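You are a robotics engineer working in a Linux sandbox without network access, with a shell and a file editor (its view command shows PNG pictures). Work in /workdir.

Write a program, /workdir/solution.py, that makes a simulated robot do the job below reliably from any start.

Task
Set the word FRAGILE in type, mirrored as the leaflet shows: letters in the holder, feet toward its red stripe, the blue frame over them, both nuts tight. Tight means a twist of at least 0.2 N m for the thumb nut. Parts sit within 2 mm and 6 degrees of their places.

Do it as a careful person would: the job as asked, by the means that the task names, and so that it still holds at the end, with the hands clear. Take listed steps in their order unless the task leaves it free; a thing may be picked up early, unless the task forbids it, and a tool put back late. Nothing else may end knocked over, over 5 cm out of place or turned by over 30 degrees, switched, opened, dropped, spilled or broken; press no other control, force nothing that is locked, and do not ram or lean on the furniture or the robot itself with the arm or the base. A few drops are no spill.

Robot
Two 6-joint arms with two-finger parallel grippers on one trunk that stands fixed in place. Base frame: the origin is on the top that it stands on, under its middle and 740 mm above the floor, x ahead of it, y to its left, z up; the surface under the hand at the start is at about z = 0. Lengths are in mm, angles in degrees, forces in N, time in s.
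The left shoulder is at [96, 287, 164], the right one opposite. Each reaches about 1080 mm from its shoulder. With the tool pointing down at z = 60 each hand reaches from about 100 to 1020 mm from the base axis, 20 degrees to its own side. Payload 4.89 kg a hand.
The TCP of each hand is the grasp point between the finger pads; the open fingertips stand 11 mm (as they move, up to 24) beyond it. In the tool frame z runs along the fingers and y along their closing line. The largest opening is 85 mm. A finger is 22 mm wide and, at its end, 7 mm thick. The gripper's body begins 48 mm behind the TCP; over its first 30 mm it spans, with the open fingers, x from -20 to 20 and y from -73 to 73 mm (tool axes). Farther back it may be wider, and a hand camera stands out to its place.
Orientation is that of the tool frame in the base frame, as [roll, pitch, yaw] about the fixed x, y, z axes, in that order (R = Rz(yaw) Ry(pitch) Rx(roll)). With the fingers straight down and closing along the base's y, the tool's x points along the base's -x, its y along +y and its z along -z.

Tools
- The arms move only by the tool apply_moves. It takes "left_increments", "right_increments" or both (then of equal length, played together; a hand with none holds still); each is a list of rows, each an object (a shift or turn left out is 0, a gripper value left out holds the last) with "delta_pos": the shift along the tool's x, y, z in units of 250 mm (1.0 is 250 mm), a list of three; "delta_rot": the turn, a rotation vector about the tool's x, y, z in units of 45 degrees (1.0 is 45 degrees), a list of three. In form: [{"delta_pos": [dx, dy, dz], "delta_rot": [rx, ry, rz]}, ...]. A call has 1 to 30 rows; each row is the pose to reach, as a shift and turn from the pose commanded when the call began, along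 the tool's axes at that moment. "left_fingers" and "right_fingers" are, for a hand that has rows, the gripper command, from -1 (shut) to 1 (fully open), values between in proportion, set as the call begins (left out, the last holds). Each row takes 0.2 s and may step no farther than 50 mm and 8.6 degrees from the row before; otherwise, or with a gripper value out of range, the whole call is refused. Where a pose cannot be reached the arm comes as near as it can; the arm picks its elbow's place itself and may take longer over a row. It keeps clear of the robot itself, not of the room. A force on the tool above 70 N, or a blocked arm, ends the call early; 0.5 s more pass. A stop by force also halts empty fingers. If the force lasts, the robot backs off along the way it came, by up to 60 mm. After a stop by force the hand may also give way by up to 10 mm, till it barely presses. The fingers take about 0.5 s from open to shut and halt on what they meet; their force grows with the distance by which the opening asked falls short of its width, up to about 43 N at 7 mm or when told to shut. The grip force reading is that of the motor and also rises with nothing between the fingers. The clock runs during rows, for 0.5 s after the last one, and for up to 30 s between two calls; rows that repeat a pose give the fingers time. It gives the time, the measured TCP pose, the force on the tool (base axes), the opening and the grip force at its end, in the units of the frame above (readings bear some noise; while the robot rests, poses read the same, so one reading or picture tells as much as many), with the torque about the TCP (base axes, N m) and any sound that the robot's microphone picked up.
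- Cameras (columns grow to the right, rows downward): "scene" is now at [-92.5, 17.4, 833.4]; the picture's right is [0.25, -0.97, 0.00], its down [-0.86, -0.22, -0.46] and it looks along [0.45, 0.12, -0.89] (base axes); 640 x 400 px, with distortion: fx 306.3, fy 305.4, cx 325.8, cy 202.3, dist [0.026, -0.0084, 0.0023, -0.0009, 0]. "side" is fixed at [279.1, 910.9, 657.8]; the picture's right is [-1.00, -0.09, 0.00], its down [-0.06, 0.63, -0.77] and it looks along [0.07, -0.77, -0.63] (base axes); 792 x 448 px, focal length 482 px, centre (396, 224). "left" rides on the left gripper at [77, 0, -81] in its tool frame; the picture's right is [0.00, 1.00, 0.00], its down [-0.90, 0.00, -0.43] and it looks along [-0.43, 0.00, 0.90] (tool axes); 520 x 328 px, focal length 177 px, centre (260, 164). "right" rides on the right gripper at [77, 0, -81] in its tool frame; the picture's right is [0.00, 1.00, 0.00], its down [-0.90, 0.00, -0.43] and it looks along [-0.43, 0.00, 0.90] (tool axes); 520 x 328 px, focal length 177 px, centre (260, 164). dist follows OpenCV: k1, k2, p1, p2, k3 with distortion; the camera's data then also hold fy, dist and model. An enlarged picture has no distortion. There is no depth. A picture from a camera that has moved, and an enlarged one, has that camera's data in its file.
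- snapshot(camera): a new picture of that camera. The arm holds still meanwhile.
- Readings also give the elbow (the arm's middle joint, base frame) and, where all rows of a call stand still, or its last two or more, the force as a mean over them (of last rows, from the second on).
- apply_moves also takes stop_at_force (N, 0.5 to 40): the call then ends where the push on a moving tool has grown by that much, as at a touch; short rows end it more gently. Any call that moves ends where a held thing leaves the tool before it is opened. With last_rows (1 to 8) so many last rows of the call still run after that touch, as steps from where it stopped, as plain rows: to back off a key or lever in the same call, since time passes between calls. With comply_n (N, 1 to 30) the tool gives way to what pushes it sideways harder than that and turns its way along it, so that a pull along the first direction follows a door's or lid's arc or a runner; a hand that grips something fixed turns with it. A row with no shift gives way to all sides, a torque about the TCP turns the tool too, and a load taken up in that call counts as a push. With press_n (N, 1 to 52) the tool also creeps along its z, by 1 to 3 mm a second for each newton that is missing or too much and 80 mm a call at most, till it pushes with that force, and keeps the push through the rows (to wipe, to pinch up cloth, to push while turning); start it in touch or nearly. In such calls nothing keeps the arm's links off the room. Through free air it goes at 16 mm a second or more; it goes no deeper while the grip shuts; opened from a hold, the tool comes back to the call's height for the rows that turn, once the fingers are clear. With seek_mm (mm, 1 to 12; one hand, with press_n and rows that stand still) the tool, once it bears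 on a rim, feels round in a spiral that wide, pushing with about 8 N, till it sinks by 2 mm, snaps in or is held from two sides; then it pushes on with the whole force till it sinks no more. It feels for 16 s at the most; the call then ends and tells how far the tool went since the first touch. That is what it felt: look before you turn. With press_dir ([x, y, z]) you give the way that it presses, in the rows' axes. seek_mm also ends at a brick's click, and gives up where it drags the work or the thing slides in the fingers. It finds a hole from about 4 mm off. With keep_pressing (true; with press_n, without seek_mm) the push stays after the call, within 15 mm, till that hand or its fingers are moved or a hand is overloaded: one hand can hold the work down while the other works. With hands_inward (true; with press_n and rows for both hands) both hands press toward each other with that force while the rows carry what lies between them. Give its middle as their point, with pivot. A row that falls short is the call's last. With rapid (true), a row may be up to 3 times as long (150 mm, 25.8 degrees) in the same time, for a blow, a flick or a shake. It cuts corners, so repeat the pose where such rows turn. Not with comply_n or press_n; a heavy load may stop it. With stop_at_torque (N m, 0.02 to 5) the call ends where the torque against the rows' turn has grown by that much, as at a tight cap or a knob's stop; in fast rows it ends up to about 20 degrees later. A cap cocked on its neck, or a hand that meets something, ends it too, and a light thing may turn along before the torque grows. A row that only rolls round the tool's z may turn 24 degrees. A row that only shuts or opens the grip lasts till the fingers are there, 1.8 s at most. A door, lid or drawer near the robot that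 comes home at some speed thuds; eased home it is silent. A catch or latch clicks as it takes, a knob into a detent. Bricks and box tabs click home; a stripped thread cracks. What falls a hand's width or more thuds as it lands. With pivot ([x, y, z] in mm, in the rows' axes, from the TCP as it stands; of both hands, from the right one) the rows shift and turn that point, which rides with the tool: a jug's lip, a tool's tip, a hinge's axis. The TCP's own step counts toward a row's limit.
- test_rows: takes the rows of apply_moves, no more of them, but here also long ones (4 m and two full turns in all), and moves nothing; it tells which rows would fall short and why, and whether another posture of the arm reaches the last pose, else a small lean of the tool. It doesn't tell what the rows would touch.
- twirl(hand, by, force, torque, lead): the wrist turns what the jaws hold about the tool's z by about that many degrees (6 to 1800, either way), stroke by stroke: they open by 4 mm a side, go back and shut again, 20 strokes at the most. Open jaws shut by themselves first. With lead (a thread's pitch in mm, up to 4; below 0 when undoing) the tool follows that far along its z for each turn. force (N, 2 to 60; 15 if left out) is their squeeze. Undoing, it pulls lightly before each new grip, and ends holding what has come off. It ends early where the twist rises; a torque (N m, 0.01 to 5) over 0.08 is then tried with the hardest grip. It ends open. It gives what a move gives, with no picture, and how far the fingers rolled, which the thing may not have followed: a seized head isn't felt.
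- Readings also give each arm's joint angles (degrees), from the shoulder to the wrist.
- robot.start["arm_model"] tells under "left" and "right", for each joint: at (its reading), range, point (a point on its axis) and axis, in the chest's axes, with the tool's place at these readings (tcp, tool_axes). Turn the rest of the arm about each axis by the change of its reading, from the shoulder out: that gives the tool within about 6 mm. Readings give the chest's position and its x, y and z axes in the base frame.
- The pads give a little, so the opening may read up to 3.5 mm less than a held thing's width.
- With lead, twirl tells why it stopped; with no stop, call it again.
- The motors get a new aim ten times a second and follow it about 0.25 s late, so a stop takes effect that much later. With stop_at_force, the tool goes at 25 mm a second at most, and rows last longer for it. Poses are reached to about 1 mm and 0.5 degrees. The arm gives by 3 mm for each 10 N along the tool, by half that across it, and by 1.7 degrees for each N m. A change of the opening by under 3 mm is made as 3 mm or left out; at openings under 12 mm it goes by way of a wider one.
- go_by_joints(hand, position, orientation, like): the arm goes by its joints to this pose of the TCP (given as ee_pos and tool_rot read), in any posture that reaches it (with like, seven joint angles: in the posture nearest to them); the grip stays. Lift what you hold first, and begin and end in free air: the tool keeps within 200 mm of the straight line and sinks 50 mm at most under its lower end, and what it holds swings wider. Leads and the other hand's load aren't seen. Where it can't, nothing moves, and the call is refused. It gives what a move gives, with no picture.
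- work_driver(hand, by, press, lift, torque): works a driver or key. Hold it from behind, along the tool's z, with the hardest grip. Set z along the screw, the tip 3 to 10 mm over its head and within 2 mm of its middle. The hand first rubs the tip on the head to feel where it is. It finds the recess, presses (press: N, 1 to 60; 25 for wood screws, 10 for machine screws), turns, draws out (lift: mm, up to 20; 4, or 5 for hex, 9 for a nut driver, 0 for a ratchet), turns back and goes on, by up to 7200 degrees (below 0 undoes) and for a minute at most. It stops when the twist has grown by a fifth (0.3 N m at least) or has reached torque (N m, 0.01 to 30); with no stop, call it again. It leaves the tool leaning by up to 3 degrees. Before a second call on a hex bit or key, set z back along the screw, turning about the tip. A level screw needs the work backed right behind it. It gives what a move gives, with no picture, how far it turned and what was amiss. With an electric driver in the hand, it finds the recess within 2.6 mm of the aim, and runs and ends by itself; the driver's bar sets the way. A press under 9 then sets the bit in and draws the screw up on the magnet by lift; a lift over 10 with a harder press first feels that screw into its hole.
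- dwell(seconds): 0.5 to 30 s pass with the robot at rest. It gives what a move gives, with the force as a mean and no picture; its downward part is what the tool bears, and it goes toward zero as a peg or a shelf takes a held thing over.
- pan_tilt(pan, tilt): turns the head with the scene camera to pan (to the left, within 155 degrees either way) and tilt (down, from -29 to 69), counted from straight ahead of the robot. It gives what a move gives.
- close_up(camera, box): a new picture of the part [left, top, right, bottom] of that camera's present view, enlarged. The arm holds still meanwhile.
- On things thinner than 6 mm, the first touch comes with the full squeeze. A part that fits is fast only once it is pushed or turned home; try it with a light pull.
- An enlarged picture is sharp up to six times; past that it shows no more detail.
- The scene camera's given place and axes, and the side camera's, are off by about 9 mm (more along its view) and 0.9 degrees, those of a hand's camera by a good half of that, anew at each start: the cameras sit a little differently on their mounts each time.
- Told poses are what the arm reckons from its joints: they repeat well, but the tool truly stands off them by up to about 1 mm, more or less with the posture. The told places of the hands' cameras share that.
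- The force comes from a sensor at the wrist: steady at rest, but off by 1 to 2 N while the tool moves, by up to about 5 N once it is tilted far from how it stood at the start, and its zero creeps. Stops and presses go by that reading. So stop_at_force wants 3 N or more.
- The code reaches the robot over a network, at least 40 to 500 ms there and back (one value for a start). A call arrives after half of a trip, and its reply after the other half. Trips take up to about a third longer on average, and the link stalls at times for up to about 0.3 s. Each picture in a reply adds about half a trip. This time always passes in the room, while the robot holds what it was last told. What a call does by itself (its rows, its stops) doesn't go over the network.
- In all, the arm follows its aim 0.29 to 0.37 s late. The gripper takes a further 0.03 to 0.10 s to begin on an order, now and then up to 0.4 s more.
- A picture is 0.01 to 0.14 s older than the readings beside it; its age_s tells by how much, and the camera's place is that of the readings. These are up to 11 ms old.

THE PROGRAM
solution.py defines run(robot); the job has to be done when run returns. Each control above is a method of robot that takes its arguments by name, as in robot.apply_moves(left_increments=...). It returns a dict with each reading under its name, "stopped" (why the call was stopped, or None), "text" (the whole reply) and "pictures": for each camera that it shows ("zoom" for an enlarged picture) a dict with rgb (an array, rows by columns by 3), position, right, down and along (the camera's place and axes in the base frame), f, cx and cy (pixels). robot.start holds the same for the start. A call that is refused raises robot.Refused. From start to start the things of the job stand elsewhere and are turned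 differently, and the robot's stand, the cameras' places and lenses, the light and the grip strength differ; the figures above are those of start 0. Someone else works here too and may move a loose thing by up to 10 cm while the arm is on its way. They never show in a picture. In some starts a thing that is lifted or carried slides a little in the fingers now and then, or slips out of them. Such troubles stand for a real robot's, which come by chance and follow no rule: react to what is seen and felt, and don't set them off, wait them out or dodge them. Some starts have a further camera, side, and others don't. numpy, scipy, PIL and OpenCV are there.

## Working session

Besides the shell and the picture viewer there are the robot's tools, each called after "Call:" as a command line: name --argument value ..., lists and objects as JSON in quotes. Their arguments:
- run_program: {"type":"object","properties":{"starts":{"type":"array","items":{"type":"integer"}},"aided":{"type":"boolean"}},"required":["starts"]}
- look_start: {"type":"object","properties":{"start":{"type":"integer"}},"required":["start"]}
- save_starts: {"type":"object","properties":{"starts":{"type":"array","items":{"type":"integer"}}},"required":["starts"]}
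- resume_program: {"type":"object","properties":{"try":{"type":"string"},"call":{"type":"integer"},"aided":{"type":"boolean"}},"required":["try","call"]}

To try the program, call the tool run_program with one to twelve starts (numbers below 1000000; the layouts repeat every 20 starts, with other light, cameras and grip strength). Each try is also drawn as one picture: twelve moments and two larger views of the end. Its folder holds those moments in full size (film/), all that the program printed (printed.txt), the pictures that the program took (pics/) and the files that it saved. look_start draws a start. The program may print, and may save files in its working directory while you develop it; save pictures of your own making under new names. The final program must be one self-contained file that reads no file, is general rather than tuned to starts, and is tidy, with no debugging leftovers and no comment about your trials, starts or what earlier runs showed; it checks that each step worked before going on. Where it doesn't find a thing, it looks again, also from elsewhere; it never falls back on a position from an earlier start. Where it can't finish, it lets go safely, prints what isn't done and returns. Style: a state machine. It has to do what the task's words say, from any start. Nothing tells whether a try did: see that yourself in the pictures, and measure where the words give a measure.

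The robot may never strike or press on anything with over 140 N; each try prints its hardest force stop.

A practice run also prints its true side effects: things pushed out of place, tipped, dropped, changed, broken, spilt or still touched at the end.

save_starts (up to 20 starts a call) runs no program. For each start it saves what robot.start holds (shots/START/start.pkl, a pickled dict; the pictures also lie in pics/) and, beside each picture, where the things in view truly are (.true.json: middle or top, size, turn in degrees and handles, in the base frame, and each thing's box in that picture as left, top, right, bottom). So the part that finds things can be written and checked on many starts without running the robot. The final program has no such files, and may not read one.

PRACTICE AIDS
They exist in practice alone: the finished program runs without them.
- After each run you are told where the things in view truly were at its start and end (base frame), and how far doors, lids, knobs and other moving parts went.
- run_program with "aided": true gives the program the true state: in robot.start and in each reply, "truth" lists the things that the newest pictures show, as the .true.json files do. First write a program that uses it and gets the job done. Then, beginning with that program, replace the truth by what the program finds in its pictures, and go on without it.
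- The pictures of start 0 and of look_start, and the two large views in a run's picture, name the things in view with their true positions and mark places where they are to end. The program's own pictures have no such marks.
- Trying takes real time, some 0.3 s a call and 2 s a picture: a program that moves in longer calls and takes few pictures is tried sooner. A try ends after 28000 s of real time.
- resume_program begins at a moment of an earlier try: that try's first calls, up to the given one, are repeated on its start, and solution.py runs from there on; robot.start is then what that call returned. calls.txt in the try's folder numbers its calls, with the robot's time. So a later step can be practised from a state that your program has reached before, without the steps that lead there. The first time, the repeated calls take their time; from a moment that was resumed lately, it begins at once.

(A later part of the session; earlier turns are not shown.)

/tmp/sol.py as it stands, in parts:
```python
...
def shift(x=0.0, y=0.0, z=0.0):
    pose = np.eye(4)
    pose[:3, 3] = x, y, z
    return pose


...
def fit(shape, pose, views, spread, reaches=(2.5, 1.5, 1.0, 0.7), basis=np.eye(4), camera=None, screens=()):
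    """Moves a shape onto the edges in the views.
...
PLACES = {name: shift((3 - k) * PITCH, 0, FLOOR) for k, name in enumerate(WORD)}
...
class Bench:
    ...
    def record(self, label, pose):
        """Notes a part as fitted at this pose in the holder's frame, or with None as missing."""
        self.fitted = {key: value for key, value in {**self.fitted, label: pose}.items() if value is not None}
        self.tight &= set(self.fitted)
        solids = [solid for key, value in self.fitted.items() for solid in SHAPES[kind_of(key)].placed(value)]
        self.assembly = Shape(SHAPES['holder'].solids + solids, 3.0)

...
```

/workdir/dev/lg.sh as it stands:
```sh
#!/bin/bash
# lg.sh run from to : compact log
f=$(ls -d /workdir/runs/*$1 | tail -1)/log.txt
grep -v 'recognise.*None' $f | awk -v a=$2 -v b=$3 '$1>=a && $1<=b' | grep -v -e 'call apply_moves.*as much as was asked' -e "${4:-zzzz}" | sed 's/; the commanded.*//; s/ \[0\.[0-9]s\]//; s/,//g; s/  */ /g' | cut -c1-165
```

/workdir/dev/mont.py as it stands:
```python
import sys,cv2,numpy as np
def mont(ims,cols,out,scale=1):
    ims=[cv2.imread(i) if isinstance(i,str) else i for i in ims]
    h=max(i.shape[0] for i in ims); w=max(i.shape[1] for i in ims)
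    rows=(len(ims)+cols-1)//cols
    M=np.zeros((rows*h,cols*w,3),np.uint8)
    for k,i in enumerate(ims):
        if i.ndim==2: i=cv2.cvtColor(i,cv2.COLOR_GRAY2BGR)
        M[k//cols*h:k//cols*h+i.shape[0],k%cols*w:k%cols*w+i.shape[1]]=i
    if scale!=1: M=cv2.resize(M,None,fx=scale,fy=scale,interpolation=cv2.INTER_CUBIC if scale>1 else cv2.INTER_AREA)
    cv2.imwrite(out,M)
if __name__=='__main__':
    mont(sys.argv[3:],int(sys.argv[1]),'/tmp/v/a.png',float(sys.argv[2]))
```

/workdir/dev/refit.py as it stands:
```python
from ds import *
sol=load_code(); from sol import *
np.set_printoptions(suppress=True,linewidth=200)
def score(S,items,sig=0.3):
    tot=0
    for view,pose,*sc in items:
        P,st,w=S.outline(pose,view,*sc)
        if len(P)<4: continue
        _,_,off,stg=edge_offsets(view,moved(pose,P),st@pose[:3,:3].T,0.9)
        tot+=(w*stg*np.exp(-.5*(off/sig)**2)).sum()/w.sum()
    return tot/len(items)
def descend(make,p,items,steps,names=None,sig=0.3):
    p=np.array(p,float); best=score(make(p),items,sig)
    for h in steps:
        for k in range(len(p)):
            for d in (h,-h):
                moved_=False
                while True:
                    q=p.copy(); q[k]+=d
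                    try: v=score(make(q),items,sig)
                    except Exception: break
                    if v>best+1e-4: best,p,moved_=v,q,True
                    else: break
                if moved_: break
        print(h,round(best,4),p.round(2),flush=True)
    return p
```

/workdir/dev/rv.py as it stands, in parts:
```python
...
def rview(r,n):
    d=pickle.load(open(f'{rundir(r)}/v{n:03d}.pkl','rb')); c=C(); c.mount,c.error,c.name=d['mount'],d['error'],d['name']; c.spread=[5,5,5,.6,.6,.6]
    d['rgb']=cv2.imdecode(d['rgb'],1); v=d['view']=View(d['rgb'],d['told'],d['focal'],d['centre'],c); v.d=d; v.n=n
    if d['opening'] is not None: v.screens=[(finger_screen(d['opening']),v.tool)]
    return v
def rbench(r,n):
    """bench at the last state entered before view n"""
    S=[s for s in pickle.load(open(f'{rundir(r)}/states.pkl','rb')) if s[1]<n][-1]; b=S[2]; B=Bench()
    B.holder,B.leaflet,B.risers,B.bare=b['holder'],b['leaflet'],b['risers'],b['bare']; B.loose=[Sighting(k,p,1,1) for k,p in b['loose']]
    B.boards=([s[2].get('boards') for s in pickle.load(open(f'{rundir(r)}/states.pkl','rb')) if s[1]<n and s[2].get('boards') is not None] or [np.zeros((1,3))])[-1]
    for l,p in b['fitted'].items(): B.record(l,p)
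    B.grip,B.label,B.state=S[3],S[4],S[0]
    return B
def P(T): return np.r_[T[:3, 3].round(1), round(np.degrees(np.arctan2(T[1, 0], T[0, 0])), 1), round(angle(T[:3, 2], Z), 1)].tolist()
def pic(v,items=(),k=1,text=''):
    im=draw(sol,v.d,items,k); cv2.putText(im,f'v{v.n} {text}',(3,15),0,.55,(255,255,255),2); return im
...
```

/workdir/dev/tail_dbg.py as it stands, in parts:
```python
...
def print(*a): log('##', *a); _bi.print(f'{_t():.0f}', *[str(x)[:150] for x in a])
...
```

View /workdir/runs/019_start160/film.png

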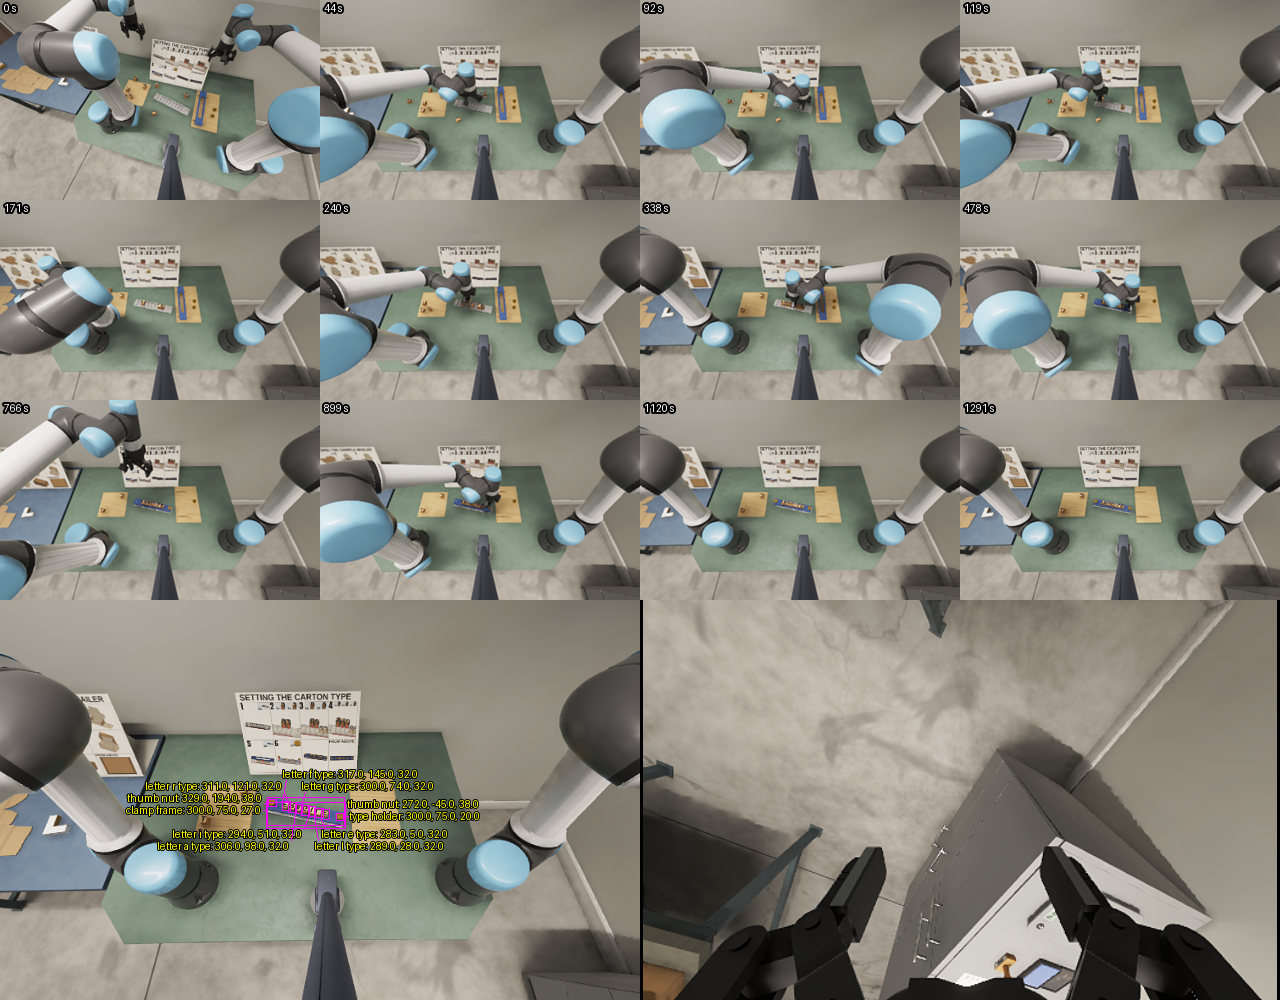

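```bash
cd /workdir/dev; export OMP_NUM_THREADS=1; rm -f /tmp/v/a.png; python rv.py 019_start160 63 82 84 85 105 125; grep -n "isn't where" -B3 ../runs/019_start16[049]/log.txt | cut -c1-200
```

```text
../runs/019_start160/log.txt-279-  385.1 INSPECT 
../runs/019_start160/log.txt-280-  389.1    travel right [337.9, -228.6, 88.4, -60.0, 180.0] True [0.0s]
../runs/019_start160/log.txt-281-  389.1    recognise v63 [ 338. -230.    3.] -> None [0.8s]
../runs/019_start160/log.txt:282:  389.1 ## INSPECT: the nut isn't where it was seen
--
../runs/019_start164/log.txt-346-  670.8 INSPECT 
../runs/019_start164/log.txt-347-  688.0    travel right [258.3, -143.0, 113.8, -90.0, 180.0] True [0.0s]
../runs/019_start164/log.txt-348-  688.0    recognise v88 [ 258. -144.   31.] -> None [1.0s]
../runs/019_start164/log.txt:349:  688.0 ## INSPECT: the nut isn't where it was seen
--
../runs/019_start169/log.txt-31-   45.2 INSPECT 
../runs/019_start169/log.txt-32-   63.2    travel right [149.6, 45.2, 93.6, 135.0, 180.0] True [0.0s]
../runs/019_start169/log.txt-33-   63.2    recognise v24 [149.  45.   3.] -> None [1.1s]
../runs/019_start169/log.txt:34:   63.2 ## INSPECT: the F isn't where it was seen
--
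../runs/019_start169/log.txt-700- 1186.9 INSPECT 
../runs/019_start169/log.txt-701- 1189.2    travel left [520.3, 668.8, 98.1, -45.0, 180.0] True [0.0s]
../runs/019_start169/log.txt-702- 1189.2    recognise v260 [542. 647.   3.] -> None [1.0s]
../runs/019_start169/log.txt:703: 1189.2 ## INSPECT: the letter isn't where it was seen
--
../runs/019_start169/log.txt-891- 1489.6 INSPECT 
../runs/019_start169/log.txt-892- 1492.0    travel left [513.3, 666.1, 102.9, 0.0, 180.0] True [0.0s]
../runs/019_start169/log.txt-893- 1492.0    recognise v350 [544. 666.   3.] -> None [0.9s]
../runs/019_start169/log.txt:894: 1492.0 ## INSPECT: the letter isn't where it was seen
```

View /tmp/v/a.png

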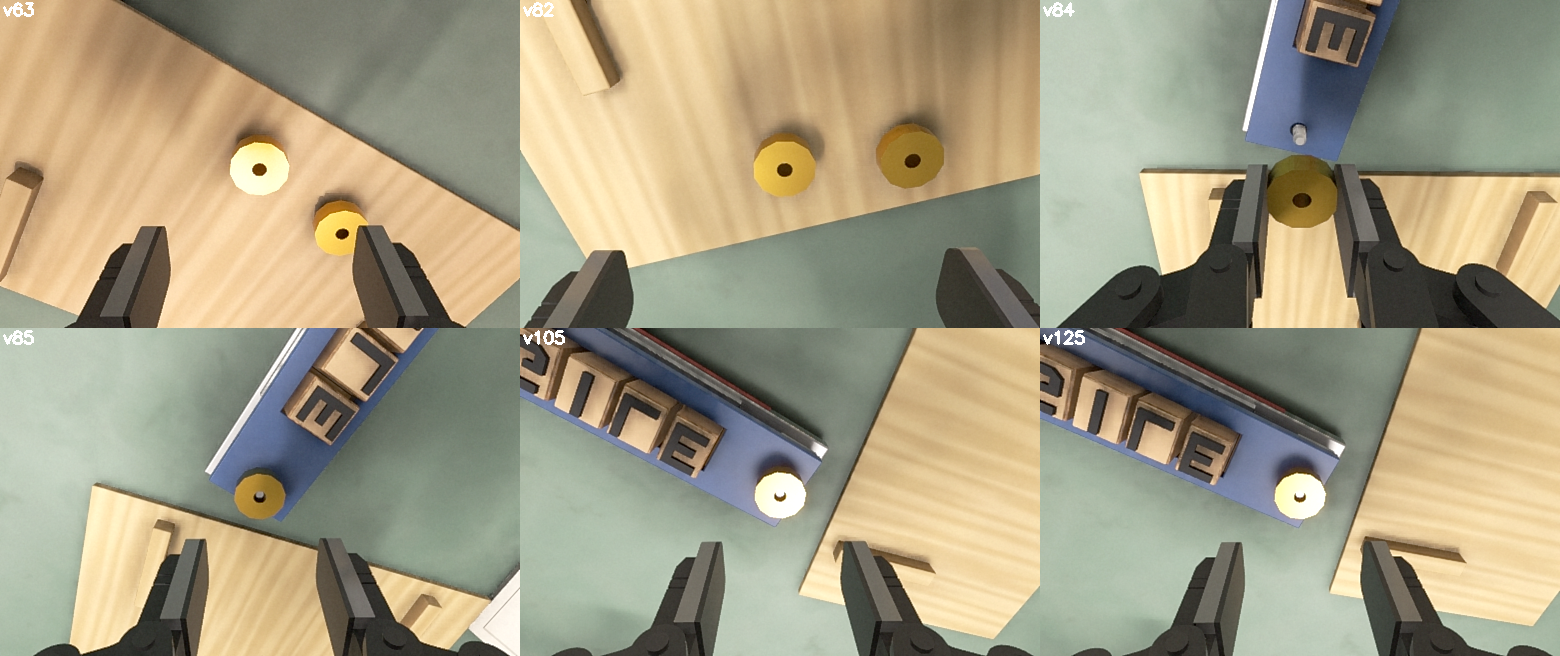

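```bash
cd /workdir/dev; ./lg.sh 019_start169 570 640; echo; ./lg.sh 019_start169 794 850; echo ------; ./lg.sh 019_start164 605 810 set_fingers
```

```text
 583.4 call twirl the twist at the wrist rose to the torque asked for 
 584.8 set_fingers 39.9 -> 40.0
 586.2 see_holder v93 [341.0 8.7 0.4 171.7 0.0] sh 0.67
 586.2 seated second nut [93] [-122.5 -1.4 33.2 -5.7 0.0] sh 0.83
 586.2 ## TIGHTEN: the second nut isn't tight: the twist at the wrist rose to the torque asked for
 586.2 RECOVER second nut
 586.2 SURVEY second nut
 600.9 set_fingers 85.0 -> 85.1
 603.6 set_fingers 85.0 -> 85.1
 603.6 TAKE_STOCK second nut
 623.0 travel right [337.5 -3.9 118.3 -105.0 180.0] True
 631.2 travel right [341.2 17.4 118.1 90.0 180.0] True
 631.2 holder_views [114 115] [342.7 6.0 0.0 172.1 0.0] [5.2s]
 631.2 seated second nut [114 115] [-122.1 -1.1 31.8 -4.9 0.2] sh 0.49
 631.2 seated frame [114 115] False sh 0.73
 631.2 seated E [114 115] [-71.8 0.3 13.6 -0.1 0.2] sh 0.57
 631.2 seated L [114 115] [-48.6 0.0 13.9 0.4 0.1] sh 0.57
 631.2 seated I [114 115] False sh 0.43
 631.2 seated G [114 115] [-0.2 0.1 14.0 0.9 0.3] sh 0.53
 631.2 seated A [114 115] [24.2 -0.0 14.1 -0.2 0.1] sh 0.48
 631.2 seated R [114 115] [48.5 -0.0 14.3 -1.0 0.1] sh 0.49
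 631.2 seated F [114 115] [71.8 -0.3 14.4 -0.3 0.2] sh 0.51
 631.2 recognise v111 [ 400. -308. 3.] -> nut [404.0 -309.5 6.1 -2.7 0.0] sh 0.87 ev 60
 631.2 recognise v102 [429. 199. 3.] -> P [442.9 203.7 0.3 -88.3 2.9] sh 0.74 ev 125
 631.2 recognise v99 [314. 308. 3.] -> T [322.3 318.0 -0.4 -93.2 2.5] sh 0.77 ev 124
 631.2 CHOOSE second nut
 631.2 TIGHTEN second nut

 806.5 set_fingers 85.0 -> 85.1
 809.2 set_fingers 85.0 -> 85.1
 809.2 TAKE_STOCK 
 827.0 travel right [339.4 -4.5 118.3 -105.0 180.0] True
 834.8 travel right [341.3 17.5 118.1 90.0 180.0] True
 834.8 holder_views [164 165] [342.9 6.2 0.0 172.2 0.0] [3.7s]
 834.8 seated second nut [164 165] [-123.0 -0.1 31.1 -15.4 0.2] sh 0.51
 834.8 seated E [164 165] [-71.8 0.4 13.8 -0.1 0.1] sh 0.59
 834.8 seated L [164 165] [-48.7 0.3 13.9 0.5 0.2] sh 0.54
 834.8 seated I [164 165] False sh 0.37
 834.8 seated G [164 165] [-0.3 0.3 13.9 1.1 0.3] sh 0.55
 834.8 seated A [164 165] [24.6 0.2 14.0 -0.5 0.3] sh 0.50
 834.8 seated R [164 165] [48.6 0.2 13.9 -0.7 0.3] sh 0.58
 834.8 seated F [164 165] [72.4 -0.2 14.1 -0.5 0.2] sh 0.62
 834.8 recognise v161 [ 400. -308. 3.] -> nut [404.0 -311.0 6.1 -3.5 0.0] sh 0.85 ev 58
 834.8 recognise v152 [429. 199. 3.] -> P [442.3 204.7 1.0 -88.1 2.5] sh 0.78 ev 138
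 834.8 recognise v149 [312. 310. 3.] -> T [321.6 319.7 -0.6 -93.2 1.9] sh 0.80 ev 131
 834.8 CHOOSE 
 834.8 SEARCH 
------
 607.5 call twirl the twist at the wrist rose to the torque asked for 
 611.0 see_holder v65 [256.9 -22.4 0.3 -89.8 0.0] sh 0.67 [1.5s]
 611.0 seated first nut [65] [123.3 -0.1 36.1 3.8 0.1] sh 0.50
 611.0 ## TIGHTEN: the first nut isn't tight: the twist at the wrist rose to the torque asked for
 611.0 RECOVER first nut
 611.0 SURVEY first nut
 631.4 TAKE_STOCK first nut
 660.9 travel right [245.7 -21.8 118.2 180.0 180.0] True
 670.8 travel right [267.6 -21.1 118.9 0.0 180.0] True
 670.8 holder_views [86 87] [256.9 -21.2 0.0 -89.6 0.0] [5.0s]
 670.8 seated first nut [86 87] False sh 0.43
 670.8 seated frame [86 87] [1.4 -0.2 22.4 0.2 0.5] sh 0.74
 670.8 seated E [86 87] [-71.7 0.6 12.6 0.2 0.4] sh 0.76
 670.8 seated L [86 87] [-48.1 0.0 12.8 0.5 0.5] sh 0.75
 670.8 seated I [86 87] [-23.7 0.1 13.0 0.1 0.3] sh 0.77
 670.8 seated G [86 87] [0.3 0.1 13.1 0.2 0.2] sh 0.76
 670.8 seated A [86 87] [24.1 -0.1 13.2 -0.0 0.1] sh 0.76
 670.8 seated R [86 87] [48.3 0.6 13.6 0.0 0.5] sh 0.68
 670.8 seated F [86 87] [71.5 0.0 13.5 -0.0 0.2] sh 0.73
 670.8 recognise v83 [ 314. -316. 3.] -> nut [316.9 -319.2 6.0 -0.8 0.0] sh 0.81 ev 52
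 670.8 recognise v72 [211. 312. 3.] -> T [217.9 324.8 0.0 -93.1 0.1] sh 0.79 ev 146
 670.8 recognise v71 [326. 201. 3.] -> P [338.6 208.1 0.0 -88.1 0.0] sh 0.74 ev 139
 670.8 recognise v80 [ 255. -143. 31.] -> nut [258.0 -143.8 31.5 13.4 0.2] sh 0.88 ev 53
 670.8 CHOOSE first nut
 670.8 best nut right first nut cost 1.1 w 25.1 grasp [258.1 -143.8 58.7 -1.6 179.8] goal [257.8 -144.2 31.0 0.4 0.0]
 670.8 INSPECT 
 688.0 travel right [258.3 -143.0 113.8 -90.0 180.0] True
 688.0 ## INSPECT: the nut isn't where it was seen
 688.0 RECOVER 
 688.0 SURVEY 
 702.3 TAKE_STOCK 
 732.6 travel right [246.7 -21.5 118.2 180.0 180.0] True
 742.4 travel right [271.5 -21.3 134.5 0.0 160.0] True
 742.4 holder_views [109 110] [256.9 -21.3 0.0 -89.6 0.0] [5.0s]
 742.4 seated frame [109 110] [1.4 -0.1 22.3 0.2 0.4] sh 0.77
 742.4 seated E [109 110] [-71.7 0.6 12.6 0.2 0.4] sh 0.76
 742.4 seated L [109 110] [-48.1 -0.2 12.6 0.3 0.4] sh 0.78
 742.4 seated I [109 110] [-23.7 0.0 12.9 0.3 0.3] sh 0.75
 742.4 seated G [109 110] [0.2 0.1 13.0 0.5 0.1] sh 0.73
 742.4 seated A [109 110] [24.2 -0.1 13.2 -0.0 0.2] sh 0.75
 742.4 seated R [109 110] [48.3 0.7 13.6 0.4 0.5] sh 0.68
 742.4 seated F [109 110] [71.5 -0.1 13.7 -0.3 0.3] sh 0.76
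 742.4 recognise v106 [ 312. -316. 3.] -> nut [319.5 -321.6 0.1 0.2 0.0] sh 0.84 ev 56
 742.4 recognise v95 [211. 312. 3.] -> T [218.4 324.8 0.0 -93.1 0.0] sh 0.79 ev 146
 742.4 recognise v94 [326. 203. 3.] -> P [339.1 208.1 -0.0 -88.2 0.0] sh 0.75 ev 142
 742.4 recognise v103 [ 255. -143. 31.] -> nut [257.9 -143.9 31.3 13.8 0.1] sh 0.90 ev 55
 742.4 CHOOSE 
 742.4 best nut right first nut cost 3.2 w 25.1 grasp [319.5 -321.6 31.2 -44.8 180.0] goal [257.8 -144.3 31.0 30.4 0.0]
 742.4 INSPECT 
 761.1 travel right [320.2 -321.1 82.3 -135.0 180.0] True
 761.1 recognise v111 [ 319. -322. 3.] -> nut [317.2 -319.5 6.0 0.2 0.0] sh 0.91 ev 66
 761.1 APPROACH 
 761.1 best nut right first nut cost 2.8 w 25.1 grasp [317.2 -319.5 33.2 -134.8 180.0] goal [257.8 -144.3 31.0 30.4 0.0]
 764.4 travel right [317.2 -319.5 108.2 -134.8 180.0] True
 766.2 refit [111 112] nut [317.2 -319.5 6.0 0.2 0.0] -> nut [317.7 -319.5 6.1 0.0 0.0] sh 0.93 ev 70
 766.2 best nut right first nut cost 2.7 w 25.1 grasp [317.7 -319.5 33.2 -135.0 180.0] goal [257.8 -144.3 31.0 30.4 0.0]
 766.2 PICK 
 772.7 feel False to [317.7 -319.5 33.2 -135.0 180.0] at [317.8 -319.3 33.4 -134.9 179.9] F [-0.4 0.4 -1. ]
 774.5 CARRY first nut
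 778.8 travel right [257.8 -144.3 95.2 -104.6 180.0] True
 778.8 ALIGN first nut
 778.8 see_held v113 [257.4 -143.9 67.1 30.4 0.4] sh 0.95 slid [ 0.1 -0. 1.3] -0.0d
 778.8 see_holder v113 [257.2 -21.3 0.2 -89.5 0.1] sh 0.73
 778.8 INSERT first nut
 781.5 feel False to [258.5 -144.6 71.4 -104.6 179.7] at [258.7 -144.4 72.0 -104.6 179.9] F [-0.3 1.5 0.1]
 783.2 feel True to [258.5 -144.6 56.9 -104.6 179.7] at [258.9 -144.3 71.7 -104.6 179.6] F [0.4 1.2 0.1]
 784.8 ## retry first nut
 784.8 ALIGN first nut
 784.8 see_held v114 [258.3 -145.2 68.5 30.4 0.3] sh 0.95 slid [0.5 0. 0.7] -0.0d
 784.8 see_holder v114 [257.6 -20.4 -0.5 -89.6 0.1] sh 0.74
 786.8 see_held v115 [258.1 -143.3 67.2 30.4 0.2] sh 0.96 slid [0.4 0. 0.8] -0.0d
 786.8 see_holder v115 [257.5 -20.3 -0.8 -89.7 0.1] sh 0.74
 786.8 INSERT first nut
 790.1 feel True to [258.7 -143.1 70.5 -104.6 179.9] at [258.6 -143.4 71.6 -104.6 179.8] F [ 0.6 -0.3 0.6]
 791.8 ## retry first nut
 791.8 ALIGN first nut
 791.8 see_held v116 [257.8 -143.5 69.5 30.5 0.4] sh 0.93 slid [0.3 0. 0.8] -0.0d
 791.8 see_holder v116 [257.6 -20.3 -0.8 -89.7 0.0] sh 0.71
 791.8 INSERT first nut
 795.0 feel True to [258.9 -143.0 69.4 -104.6 179.8] at [258.7 -143.5 71.3 -104.6 179.8] F [0.1 0.1 0.3]
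 796.6 ## retry first nut
 796.6 ALIGN first nut
 796.6 see_held v117 [258.3 -142.3 67.2 30.4 0.2] sh 0.95 slid [0.4 0. 0.7] -0.0d
 796.6 see_holder v117 [257.6 -20.1 -0.9 -89.7 0.1] sh 0.75
 796.6 INSERT first nut
 799.9 feel True to [258.8 -143.6 70.2 -104.6 179.9] at [259.2 -143.6 71.3 -104.6 179.8] F [ 0.6 -0.4 0.6]
 801.5 ## INSERT: the first nut stops 13 mm above its place
 801.5 RECOVER first nut
 805.7 travel right [318.0 -319.3 95.9 -135.0 180.0] True
 809.1 feel False to [317.7 -319.1 47.9 -135.0 179.9] at [318.1 -318.9 47.3 -135.0 179.6] F [ 0.5 0.1 -0.9]
```

```bash
cd /workdir/dev; export OMP_NUM_THREADS=1; cat > t27.py <<'EOF'
from rv import *
ims=[]
for r,ns in (('019_start169',(114,115)),('019_start164',(86,87)),('019_start164',(88,65))):
    B=rbench(r,ns[0])
    for n in ns:
        v=rview(r,n); ims.append(pic(v,[],k=2))
mont(ims,2,'/tmp/v/a.png')
EOF
rm -f /tmp/v/a.png; python t27.py; sed -n '/def draw/,/^def /p' ds.py
```

```text
def draw(sol,d,items,k=1,gain=True):
    im=d['rgb'][...,::-1].astype(np.float32)
    if gain: im=255*np.clip(im/np.percentile(im,99),0,1)**0.75
    im=cv2.resize(np.ascontiguousarray(im.astype(np.uint8)),None,fx=k,fy=k,interpolation=cv2.INTER_CUBIC)
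    for (shape,pose,*sc),col in zip(items,[(0,0,255),(0,255,255),(255,0,255)]*9):
        P,_,w=shape.outline(pose,d['view'],*sc)
        for u in d['view'].pixels(sol.moved(pose,P))*k-0.5: cv2.circle(im,(int(u[0]*16),int(u[1]*16)),10,col,-1,cv2.LINE_AA,4)
    return im
def calibrated(sol,s):
```

View /tmp/v/a.png

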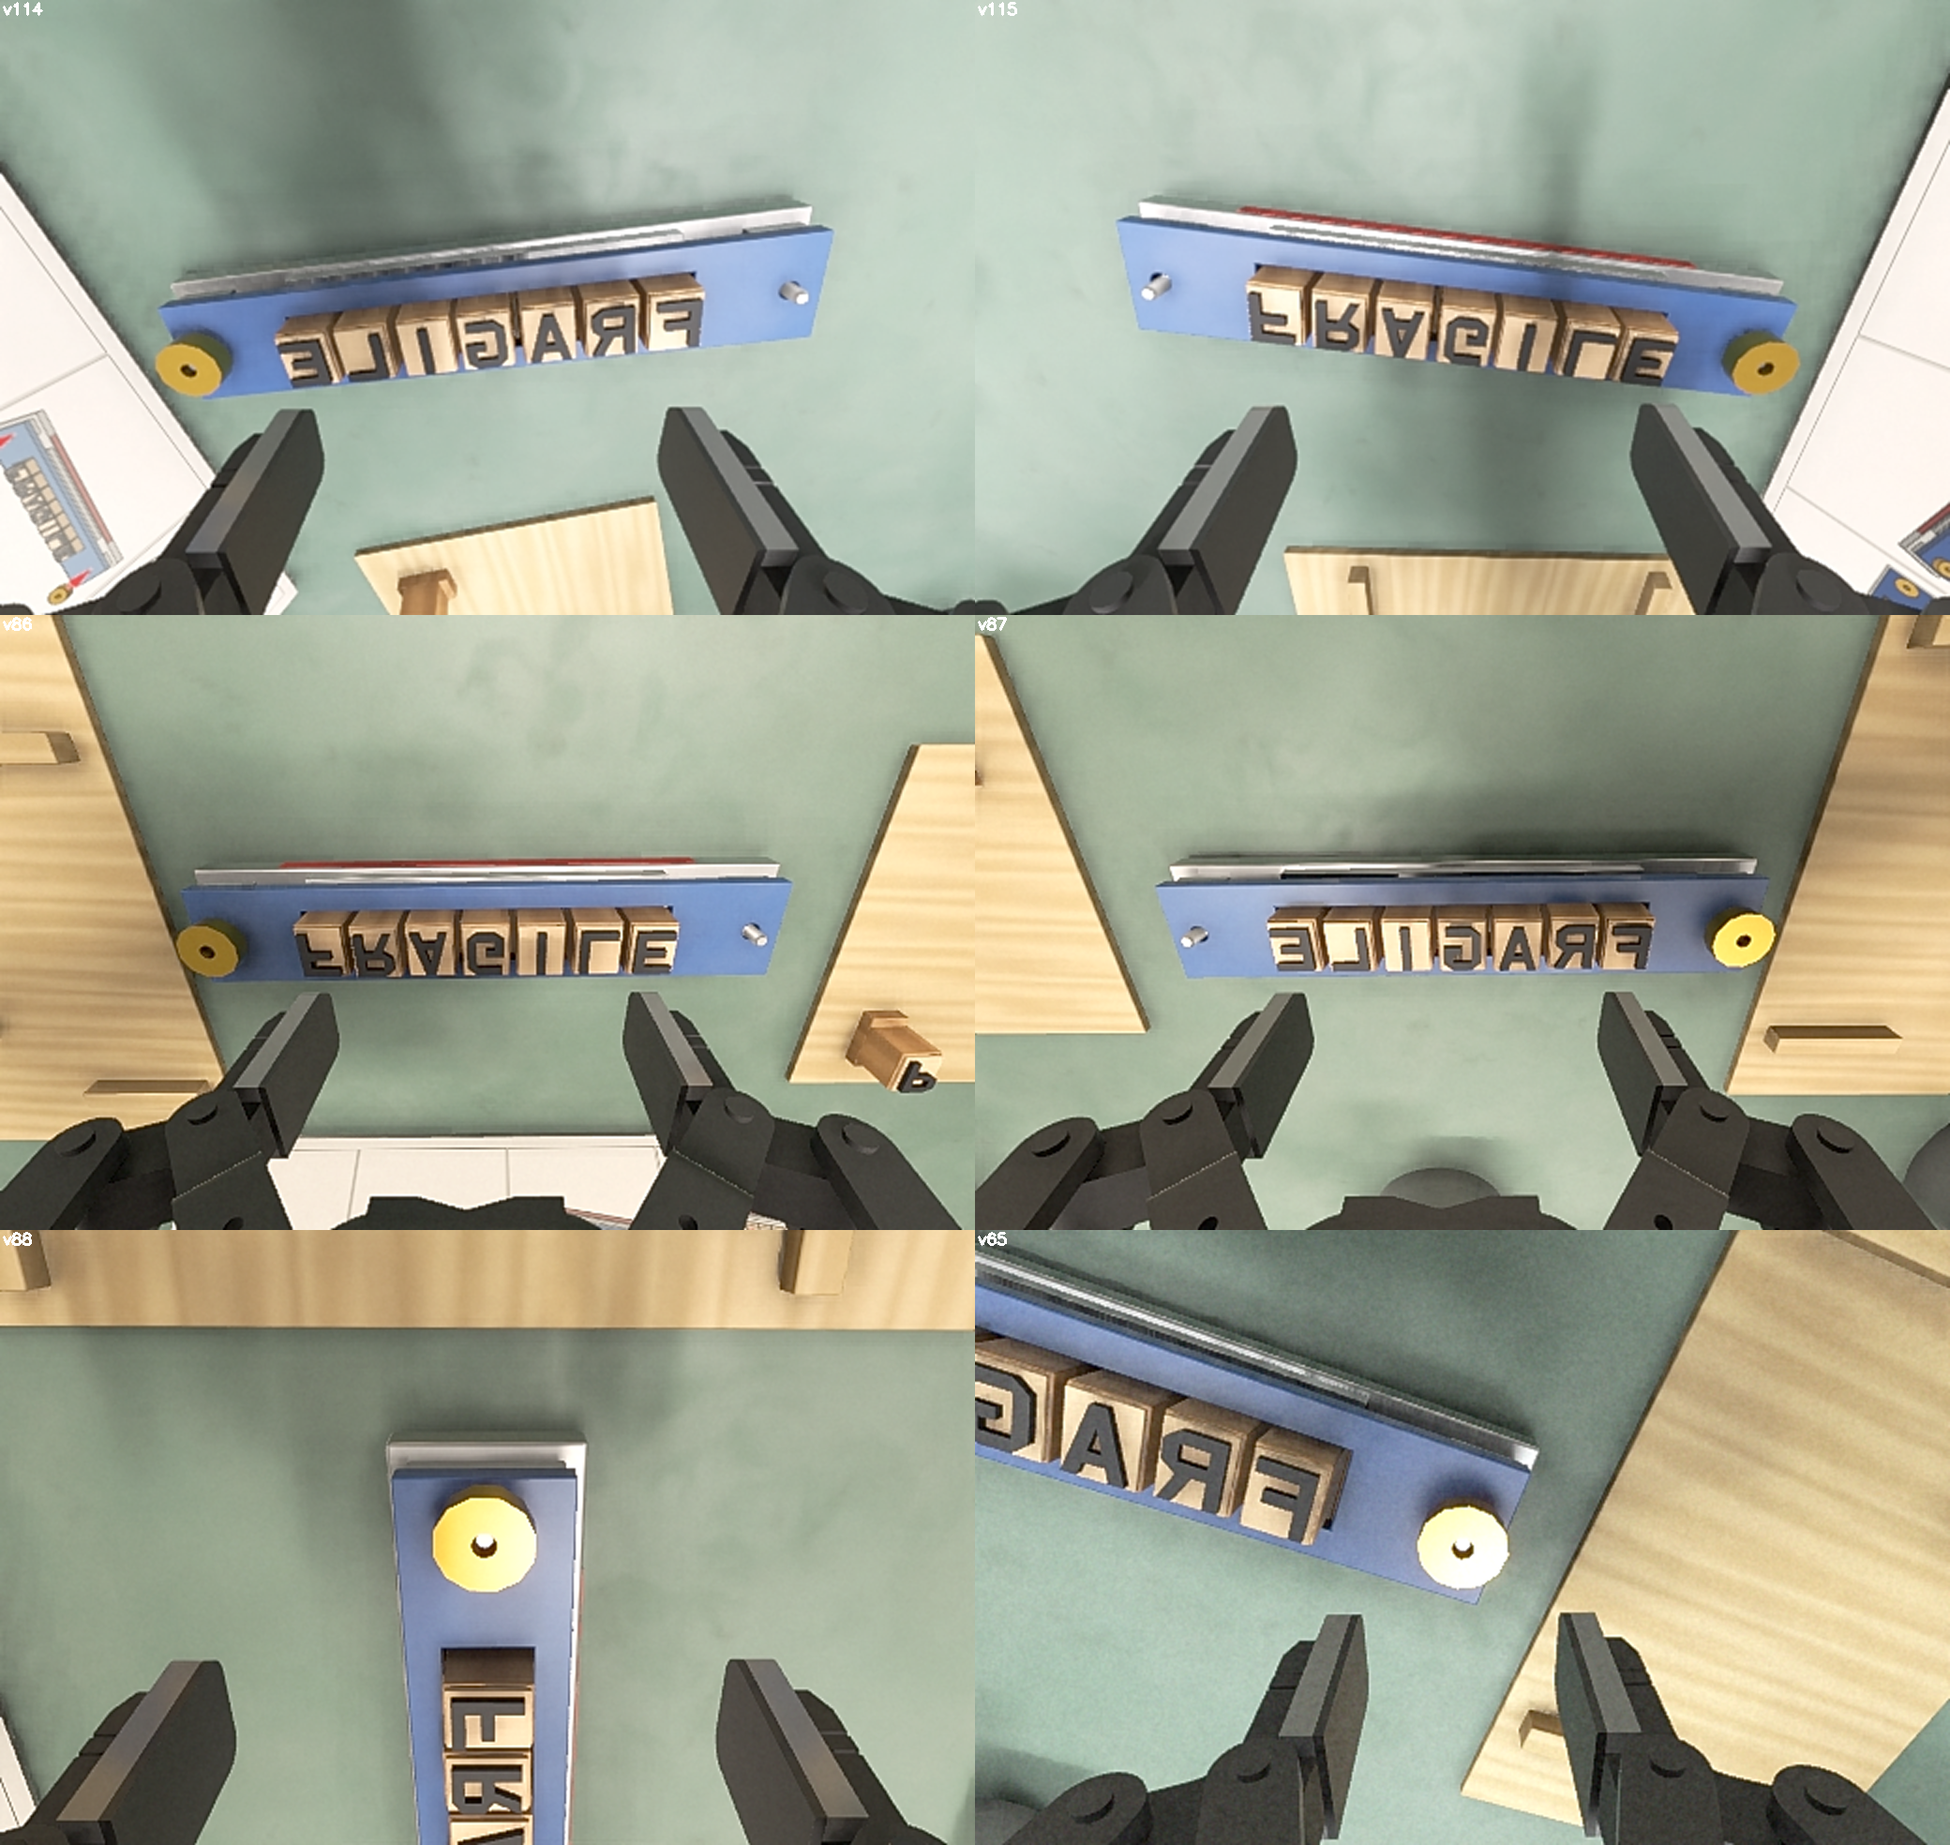

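```bash
cd /workdir/dev; export OMP_NUM_THREADS=1; grep -h calibrate ../runs/019_*/log.txt; ./lg.sh 019_start169 0 400 'set_fingers\|travel\|best\|feel\|^ *[0-9.]* [A-Z_]* ' | head -90; cat > t27.py <<'EOF'
from rv import *
ims=[]
r='019_start169'
B=rbench(r,116)
for n in (114,115):
    v=rview(r,n); f=fit(B.assembly,B.holder,[v],(3,3,3,1,1,1)); print(P(f.pose),f.share)
    B2=rbench(r,114); f=fit(B2.assembly,B.holder,[v],(3,3,3,1,1,1)); print(P(f.pose),f.share)
    ims.append(pic(v,[(B2.assembly,f.pose)],k=3)[250:750])
print({k:P(p) for k,p in B2.fitted.items()})
mont(ims,1,'/tmp/v/a.png')
EOF
rm -f /tmp/v/a.png; python t27.py
```

```text
   43.8    calibrate v17 0.94 [-3.24 -0.98 10.52 -0.03  0.04  0.26] [0.2s]
  278.1    calibrate v46 0.96 [-1.6  -1.43  0.27  0.07 -0.05  0.06] [0.2s]
   42.3    calibrate v21 0.91 [ 2.61 -0.63  0.86 -0.06  0.01  0.05] [0.2s]
  216.1    calibrate v41 0.95 [-1.01  0.78  0.99 -0.05  0.22  0.25] [0.3s]
   51.5    calibrate v21 0.86 [ 4.75  3.74 -9.41 -0.2   0.16  0.18] [0.3s]
  280.2    calibrate v44 0.93 [1.28 4.12 1.41 0.31 0.16 0.58] [0.2s]
   38.1    calibrate v21 0.92 [ 0.79 -5.54  8.94  0.3  -0.13  0.37] [0.3s]
  295.8    calibrate v71 0.93 [-3.2  -5.15  8.59 -0.2   0.03  0.17] [0.2s]
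[341.6, 5.7, 1.5, 172.3, 0.3] 0.4390205273727227
[342.4, 5.8, -0.1, 172.1, 0.8] 0.5025400140544675
[342.8, 6.2, 0.1, 172.2, 0.4] 0.5362443289246182
[342.8, 6.4, 0.4, 172.0, 0.3] 0.5841356488338337
{'F': [72.1, -0.2, 13.7, -0.1, 0.1], 'L': [-48.4, 0.1, 13.5, -0.4, 0.1], 'R': [48.0, -0.1, 13.8, 0.2, 0.0], 'G': [0.5, -0.0, 13.5, 0.4, 0.5], 'A': [24.0, 0.0, 14.1, -0.1, 0.2], 'E': [-71.8, 0.4, 13.5, -0.3, 0.2], 'I': [-24.3, 0.1, 13.6, -0.6, 0.4], 'frame': [0.5, -0.3, 23.9, 0.1, 1.2], 'second nut': [-122.5, -1.4, 33.2, -5.7, 0.0]}
```

View /tmp/v/a.png

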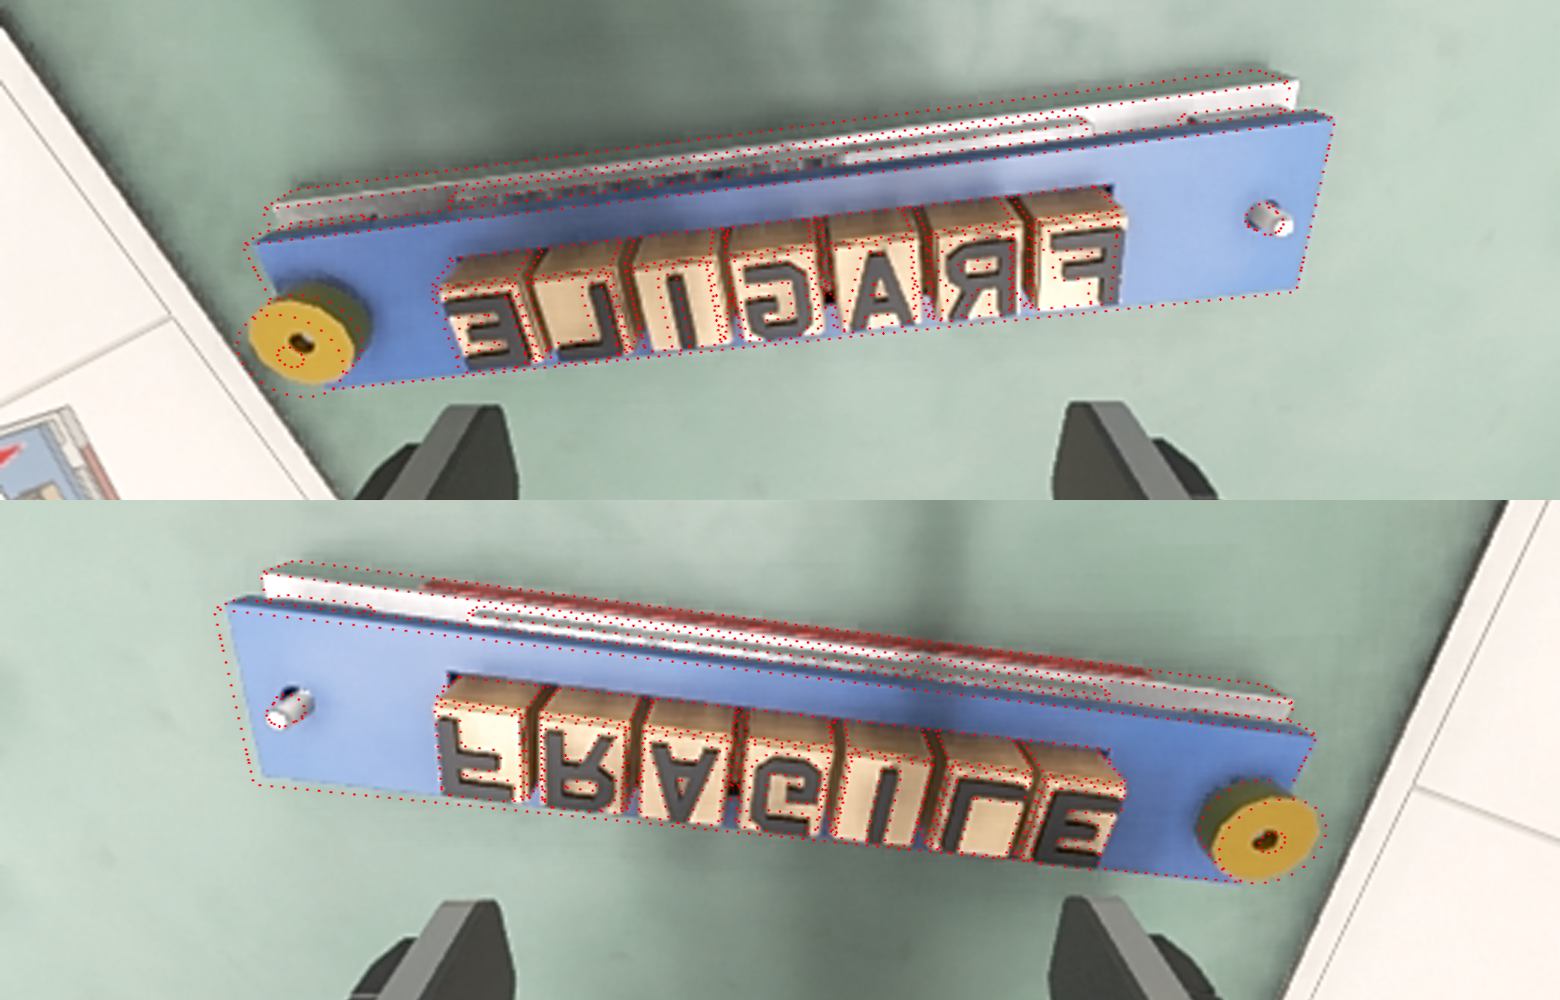

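```bash
cd /workdir/dev; export OMP_NUM_THREADS=1; ./lg.sh 019_start169 0 400 | grep 'see_h\|seated\|holder_v' | head -60; cat > t27.py <<'EOF'
from rv import *
ims=[]
r='019_start169'
B=rbench(r,114)
for l in list(B.fitted): B.record(l,PLACES[l])
for n in (114,115,164,165):
    v=rview(r,n); 
    t=[x for x in v.d['truth'] if 'holder' in x['name']]
    print(t[0] if t else None)
    for z in (-3,0,3):
        f=fit(B.assembly,shift(z=z)@B.holder,[v],(3,3,3,1,1,1)); print(n,z,P(f.pose),f.share)
    ims.append(pic(v,[(B.assembly,f.pose)],k=3)[250:750])
mont(ims[:2],1,'/tmp/v/a.png')
EOF
rm -f /tmp/v/a.png; python t27.py
```

```text
 45.2 holder_views [22 23] [342.9 5.2 0.0 171.7 0.0] [1.2s]
 99.0 holder_views [45 46] [343.1 5.3 0.0 171.7 0.0]
 135.9 see_held v49 [273.5 15.3 61.3 171.6 0.6] sh 0.88 slid [-1.5 -0.1 5.8] -0.4d
 135.9 see_holder v49 [341.9 6.4 -0.4 171.8 0.1] sh 0.74
 137.2 see_held v50 [270.6 16.7 69.2 171.6 0.5] sh 0.85 slid [-1.5 -0.1 5.8] -0.3d
 137.2 see_holder v50 [341.8 6.3 0.1 171.8 0.2] sh 0.74
 146.0 see_holder v51 [341.7 6.7 0.2 171.8 0.2] sh 0.84
 146.0 seated F [51] [72.1 -0.2 13.7 -0.1 0.1] sh 0.82
 167.1 see_held v54 [391.2 -0.6 63.9 171.8 0.3] sh 0.91 slid [-2.2 -0. 4.2] 0.1d
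 167.1 see_holder v54 [341.9 6.2 0.2 171.7 0.0] sh 0.84
 168.3 see_held v55 [388.9 -0.1 68.9 171.9 0.4] sh 0.87 slid [-1.7 0. 3.5] -0.2d
 168.3 see_holder v55 [341.8 6.2 0.4 171.7 0.0] sh 0.83
 176.9 see_holder v56 [342.0 6.4 0.1 171.8 0.1] sh 0.82
 176.9 seated L [56] [-48.4 0.1 13.5 -0.4 0.1] sh 0.81
 197.6 see_held v59 [297.7 12.3 64.7 171.7 0.2] sh 0.89 slid [-2.2 -0. 3.5] -0.2d
 197.6 see_holder v59 [341.7 6.2 0.5 171.7 0.1] sh 0.79
 198.9 see_held v60 [294.1 13.2 67.3 171.8 0.2] sh 0.92 slid [-2.3 -0.1 3.5] -0.2d
 198.9 see_holder v60 [341.6 6.3 0.3 171.7 0.1] sh 0.80
 207.3 see_holder v61 [341.7 6.5 0.4 171.8 0.1] sh 0.83
 207.3 seated R [61] [48.0 -0.1 13.8 0.2 0.0] sh 0.82
 231.6 see_held v64 [341.7 4.7 66.7 171.6 0.5] sh 0.93 slid [-0.8 -0.1 0.9] -0.6d
 231.6 see_holder v64 [341.9 4.4 0.7 171.7 0.3] sh 0.82
 240.0 see_holder v65 [341.9 4.2 0.8 171.8 0.3] sh 0.83
 240.0 seated G [65] [0.5 -0.0 13.5 0.4 0.5] sh 0.80
 263.6 see_held v68 [320.3 7.0 66.6 172.0 0.3] sh 0.88 slid [-2. -0. 0.5] -0.3d
 263.6 see_holder v68 [341.6 6.2 0.4 171.7 0.0] sh 0.81
 265.0 see_held v69 [318.3 10.5 67.7 171.6 0.1] sh 0.90 slid [-2. -0. 0.4] 0.0d
 265.0 see_holder v69 [341.7 6.4 0.2 171.8 0.0] sh 0.81
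 273.4 see_holder v70 [341.6 6.4 0.7 171.8 0.0] sh 0.78
 273.4 seated A [70] [24.0 0.0 14.1 -0.1 0.2] sh 0.85
 314.0 see_held v74 [413.9 -5.0 66.3 171.6 0.2] sh 0.89 slid [-1.6 0. 1.2] -0.1d
 314.0 see_holder v74 [340.2 6.9 0.8 171.8 0.1] sh 0.80
 315.2 see_held v75 [412.0 -2.5 68.1 172.1 0.2] sh 0.90 slid [-2. 0. 1.4] -0.2d
 315.2 see_holder v75 [340.2 6.8 0.4 171.9 0.1] sh 0.81
 324.1 see_holder v76 [340.6 6.8 0.2 171.9 0.2] sh 0.74
 324.1 seated E [76] [-71.8 0.4 13.5 -0.3 0.2] sh 0.76
 354.3 see_held v81 [365.1 2.3 67.1 -8.0 0.3] sh 0.88 slid [-1.7 0.1 0.9] -0.1d
 354.3 see_holder v81 [340.5 6.7 0.4 171.7 0.2] sh 0.72
 355.6 see_held v82 [364.6 3.6 67.8 -8.6 0.4] sh 0.92 slid [-1.6 0.1 0.8] 0.0d
 355.6 see_holder v82 [340.3 6.9 0.1 171.7 0.2] sh 0.74
 364.0 see_holder v83 [340.3 7.0 0.1 171.8 0.4] sh 0.71
 364.0 seated I [83] [-24.3 0.1 13.6 -0.6 0.4] sh 0.83
 383.5 see_held v86 [340.9 7.0 68.2 171.9 0.5] sh 0.83 slid [-1.1 0. -0.6] 0.4d
 383.5 see_holder v86 [340.7 7.1 -0.8 171.7 0.2] sh 0.65
 394.8 see_holder v87 [340.7 6.8 -0.2 171.8 0.2] sh 0.67
 394.8 seated frame [87] [0.5 -0.3 23.9 0.1 1.2] sh 0.72
{'name': 'type holder', 'centre': [341.0, 7.0, 20.0], 'size': [280.0, 56.0, 40.0], 'yaw': 172.0, 'tilt': 0, 'foot_top_z': [0.0, 40.0]}
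114 -3 [340.3, 6.7, -0.3, 172.1, 0.4] 0.6259539641310319
114 0 [340.7, 8.9, -0.3, 171.2, 1.4] 0.44734350877581924
114 3 [341.2, 9.7, 1.5, 171.8, 0.5] 0.39733983342569745
{'name': 'type holder', 'centre': [341.0, 7.0, 20.0], 'size': [280.0, 56.0, 40.0], 'yaw': 172.0, 'tilt': 0, 'foot_top_z': [0.0, 40.0]}
115 -3 [341.1, 9.5, -3.5, 171.6, 0.9] 0.3436850616537716
115 0 [342.5, 6.4, 0.3, 172.0, 0.4] 0.6659288106445673
115 3 [342.5, 6.5, 0.4, 172.1, 0.2] 0.679155784043347
{'name': 'type holder', 'centre': [342.0, 7.0, 20.0], 'size': [280.0, 56.0, 40.0], 'yaw': 172.0, 'tilt': 0, 'foot_top_z': [0.0, 40.0]}
164 -3 [340.4, 6.7, -0.2, 172.2, 0.4] 0.62929255268461
164 0 [340.7, 9.1, -0.0, 171.3, 1.8] 0.4488721693374149
164 3 [341.2, 9.8, 1.6, 171.8, 0.5] 0.4012903264159652
{'name': 'type holder', 'centre': [342.0, 7.0, 20.0], 'size': [280.0, 56.0, 40.0], 'yaw': 172.0, 'tilt': 0, 'foot_top_z': [0.0, 40.0]}
165 -3 [341.2, 8.7, -3.4, 171.1, 1.0] 0.329343847448456
165 0 [342.6, 6.4, 0.3, 172.0, 0.4] 0.6616864746950437
165 3 [342.7, 6.5, 0.4, 172.1, 0.2] 0.6840544923124305
```

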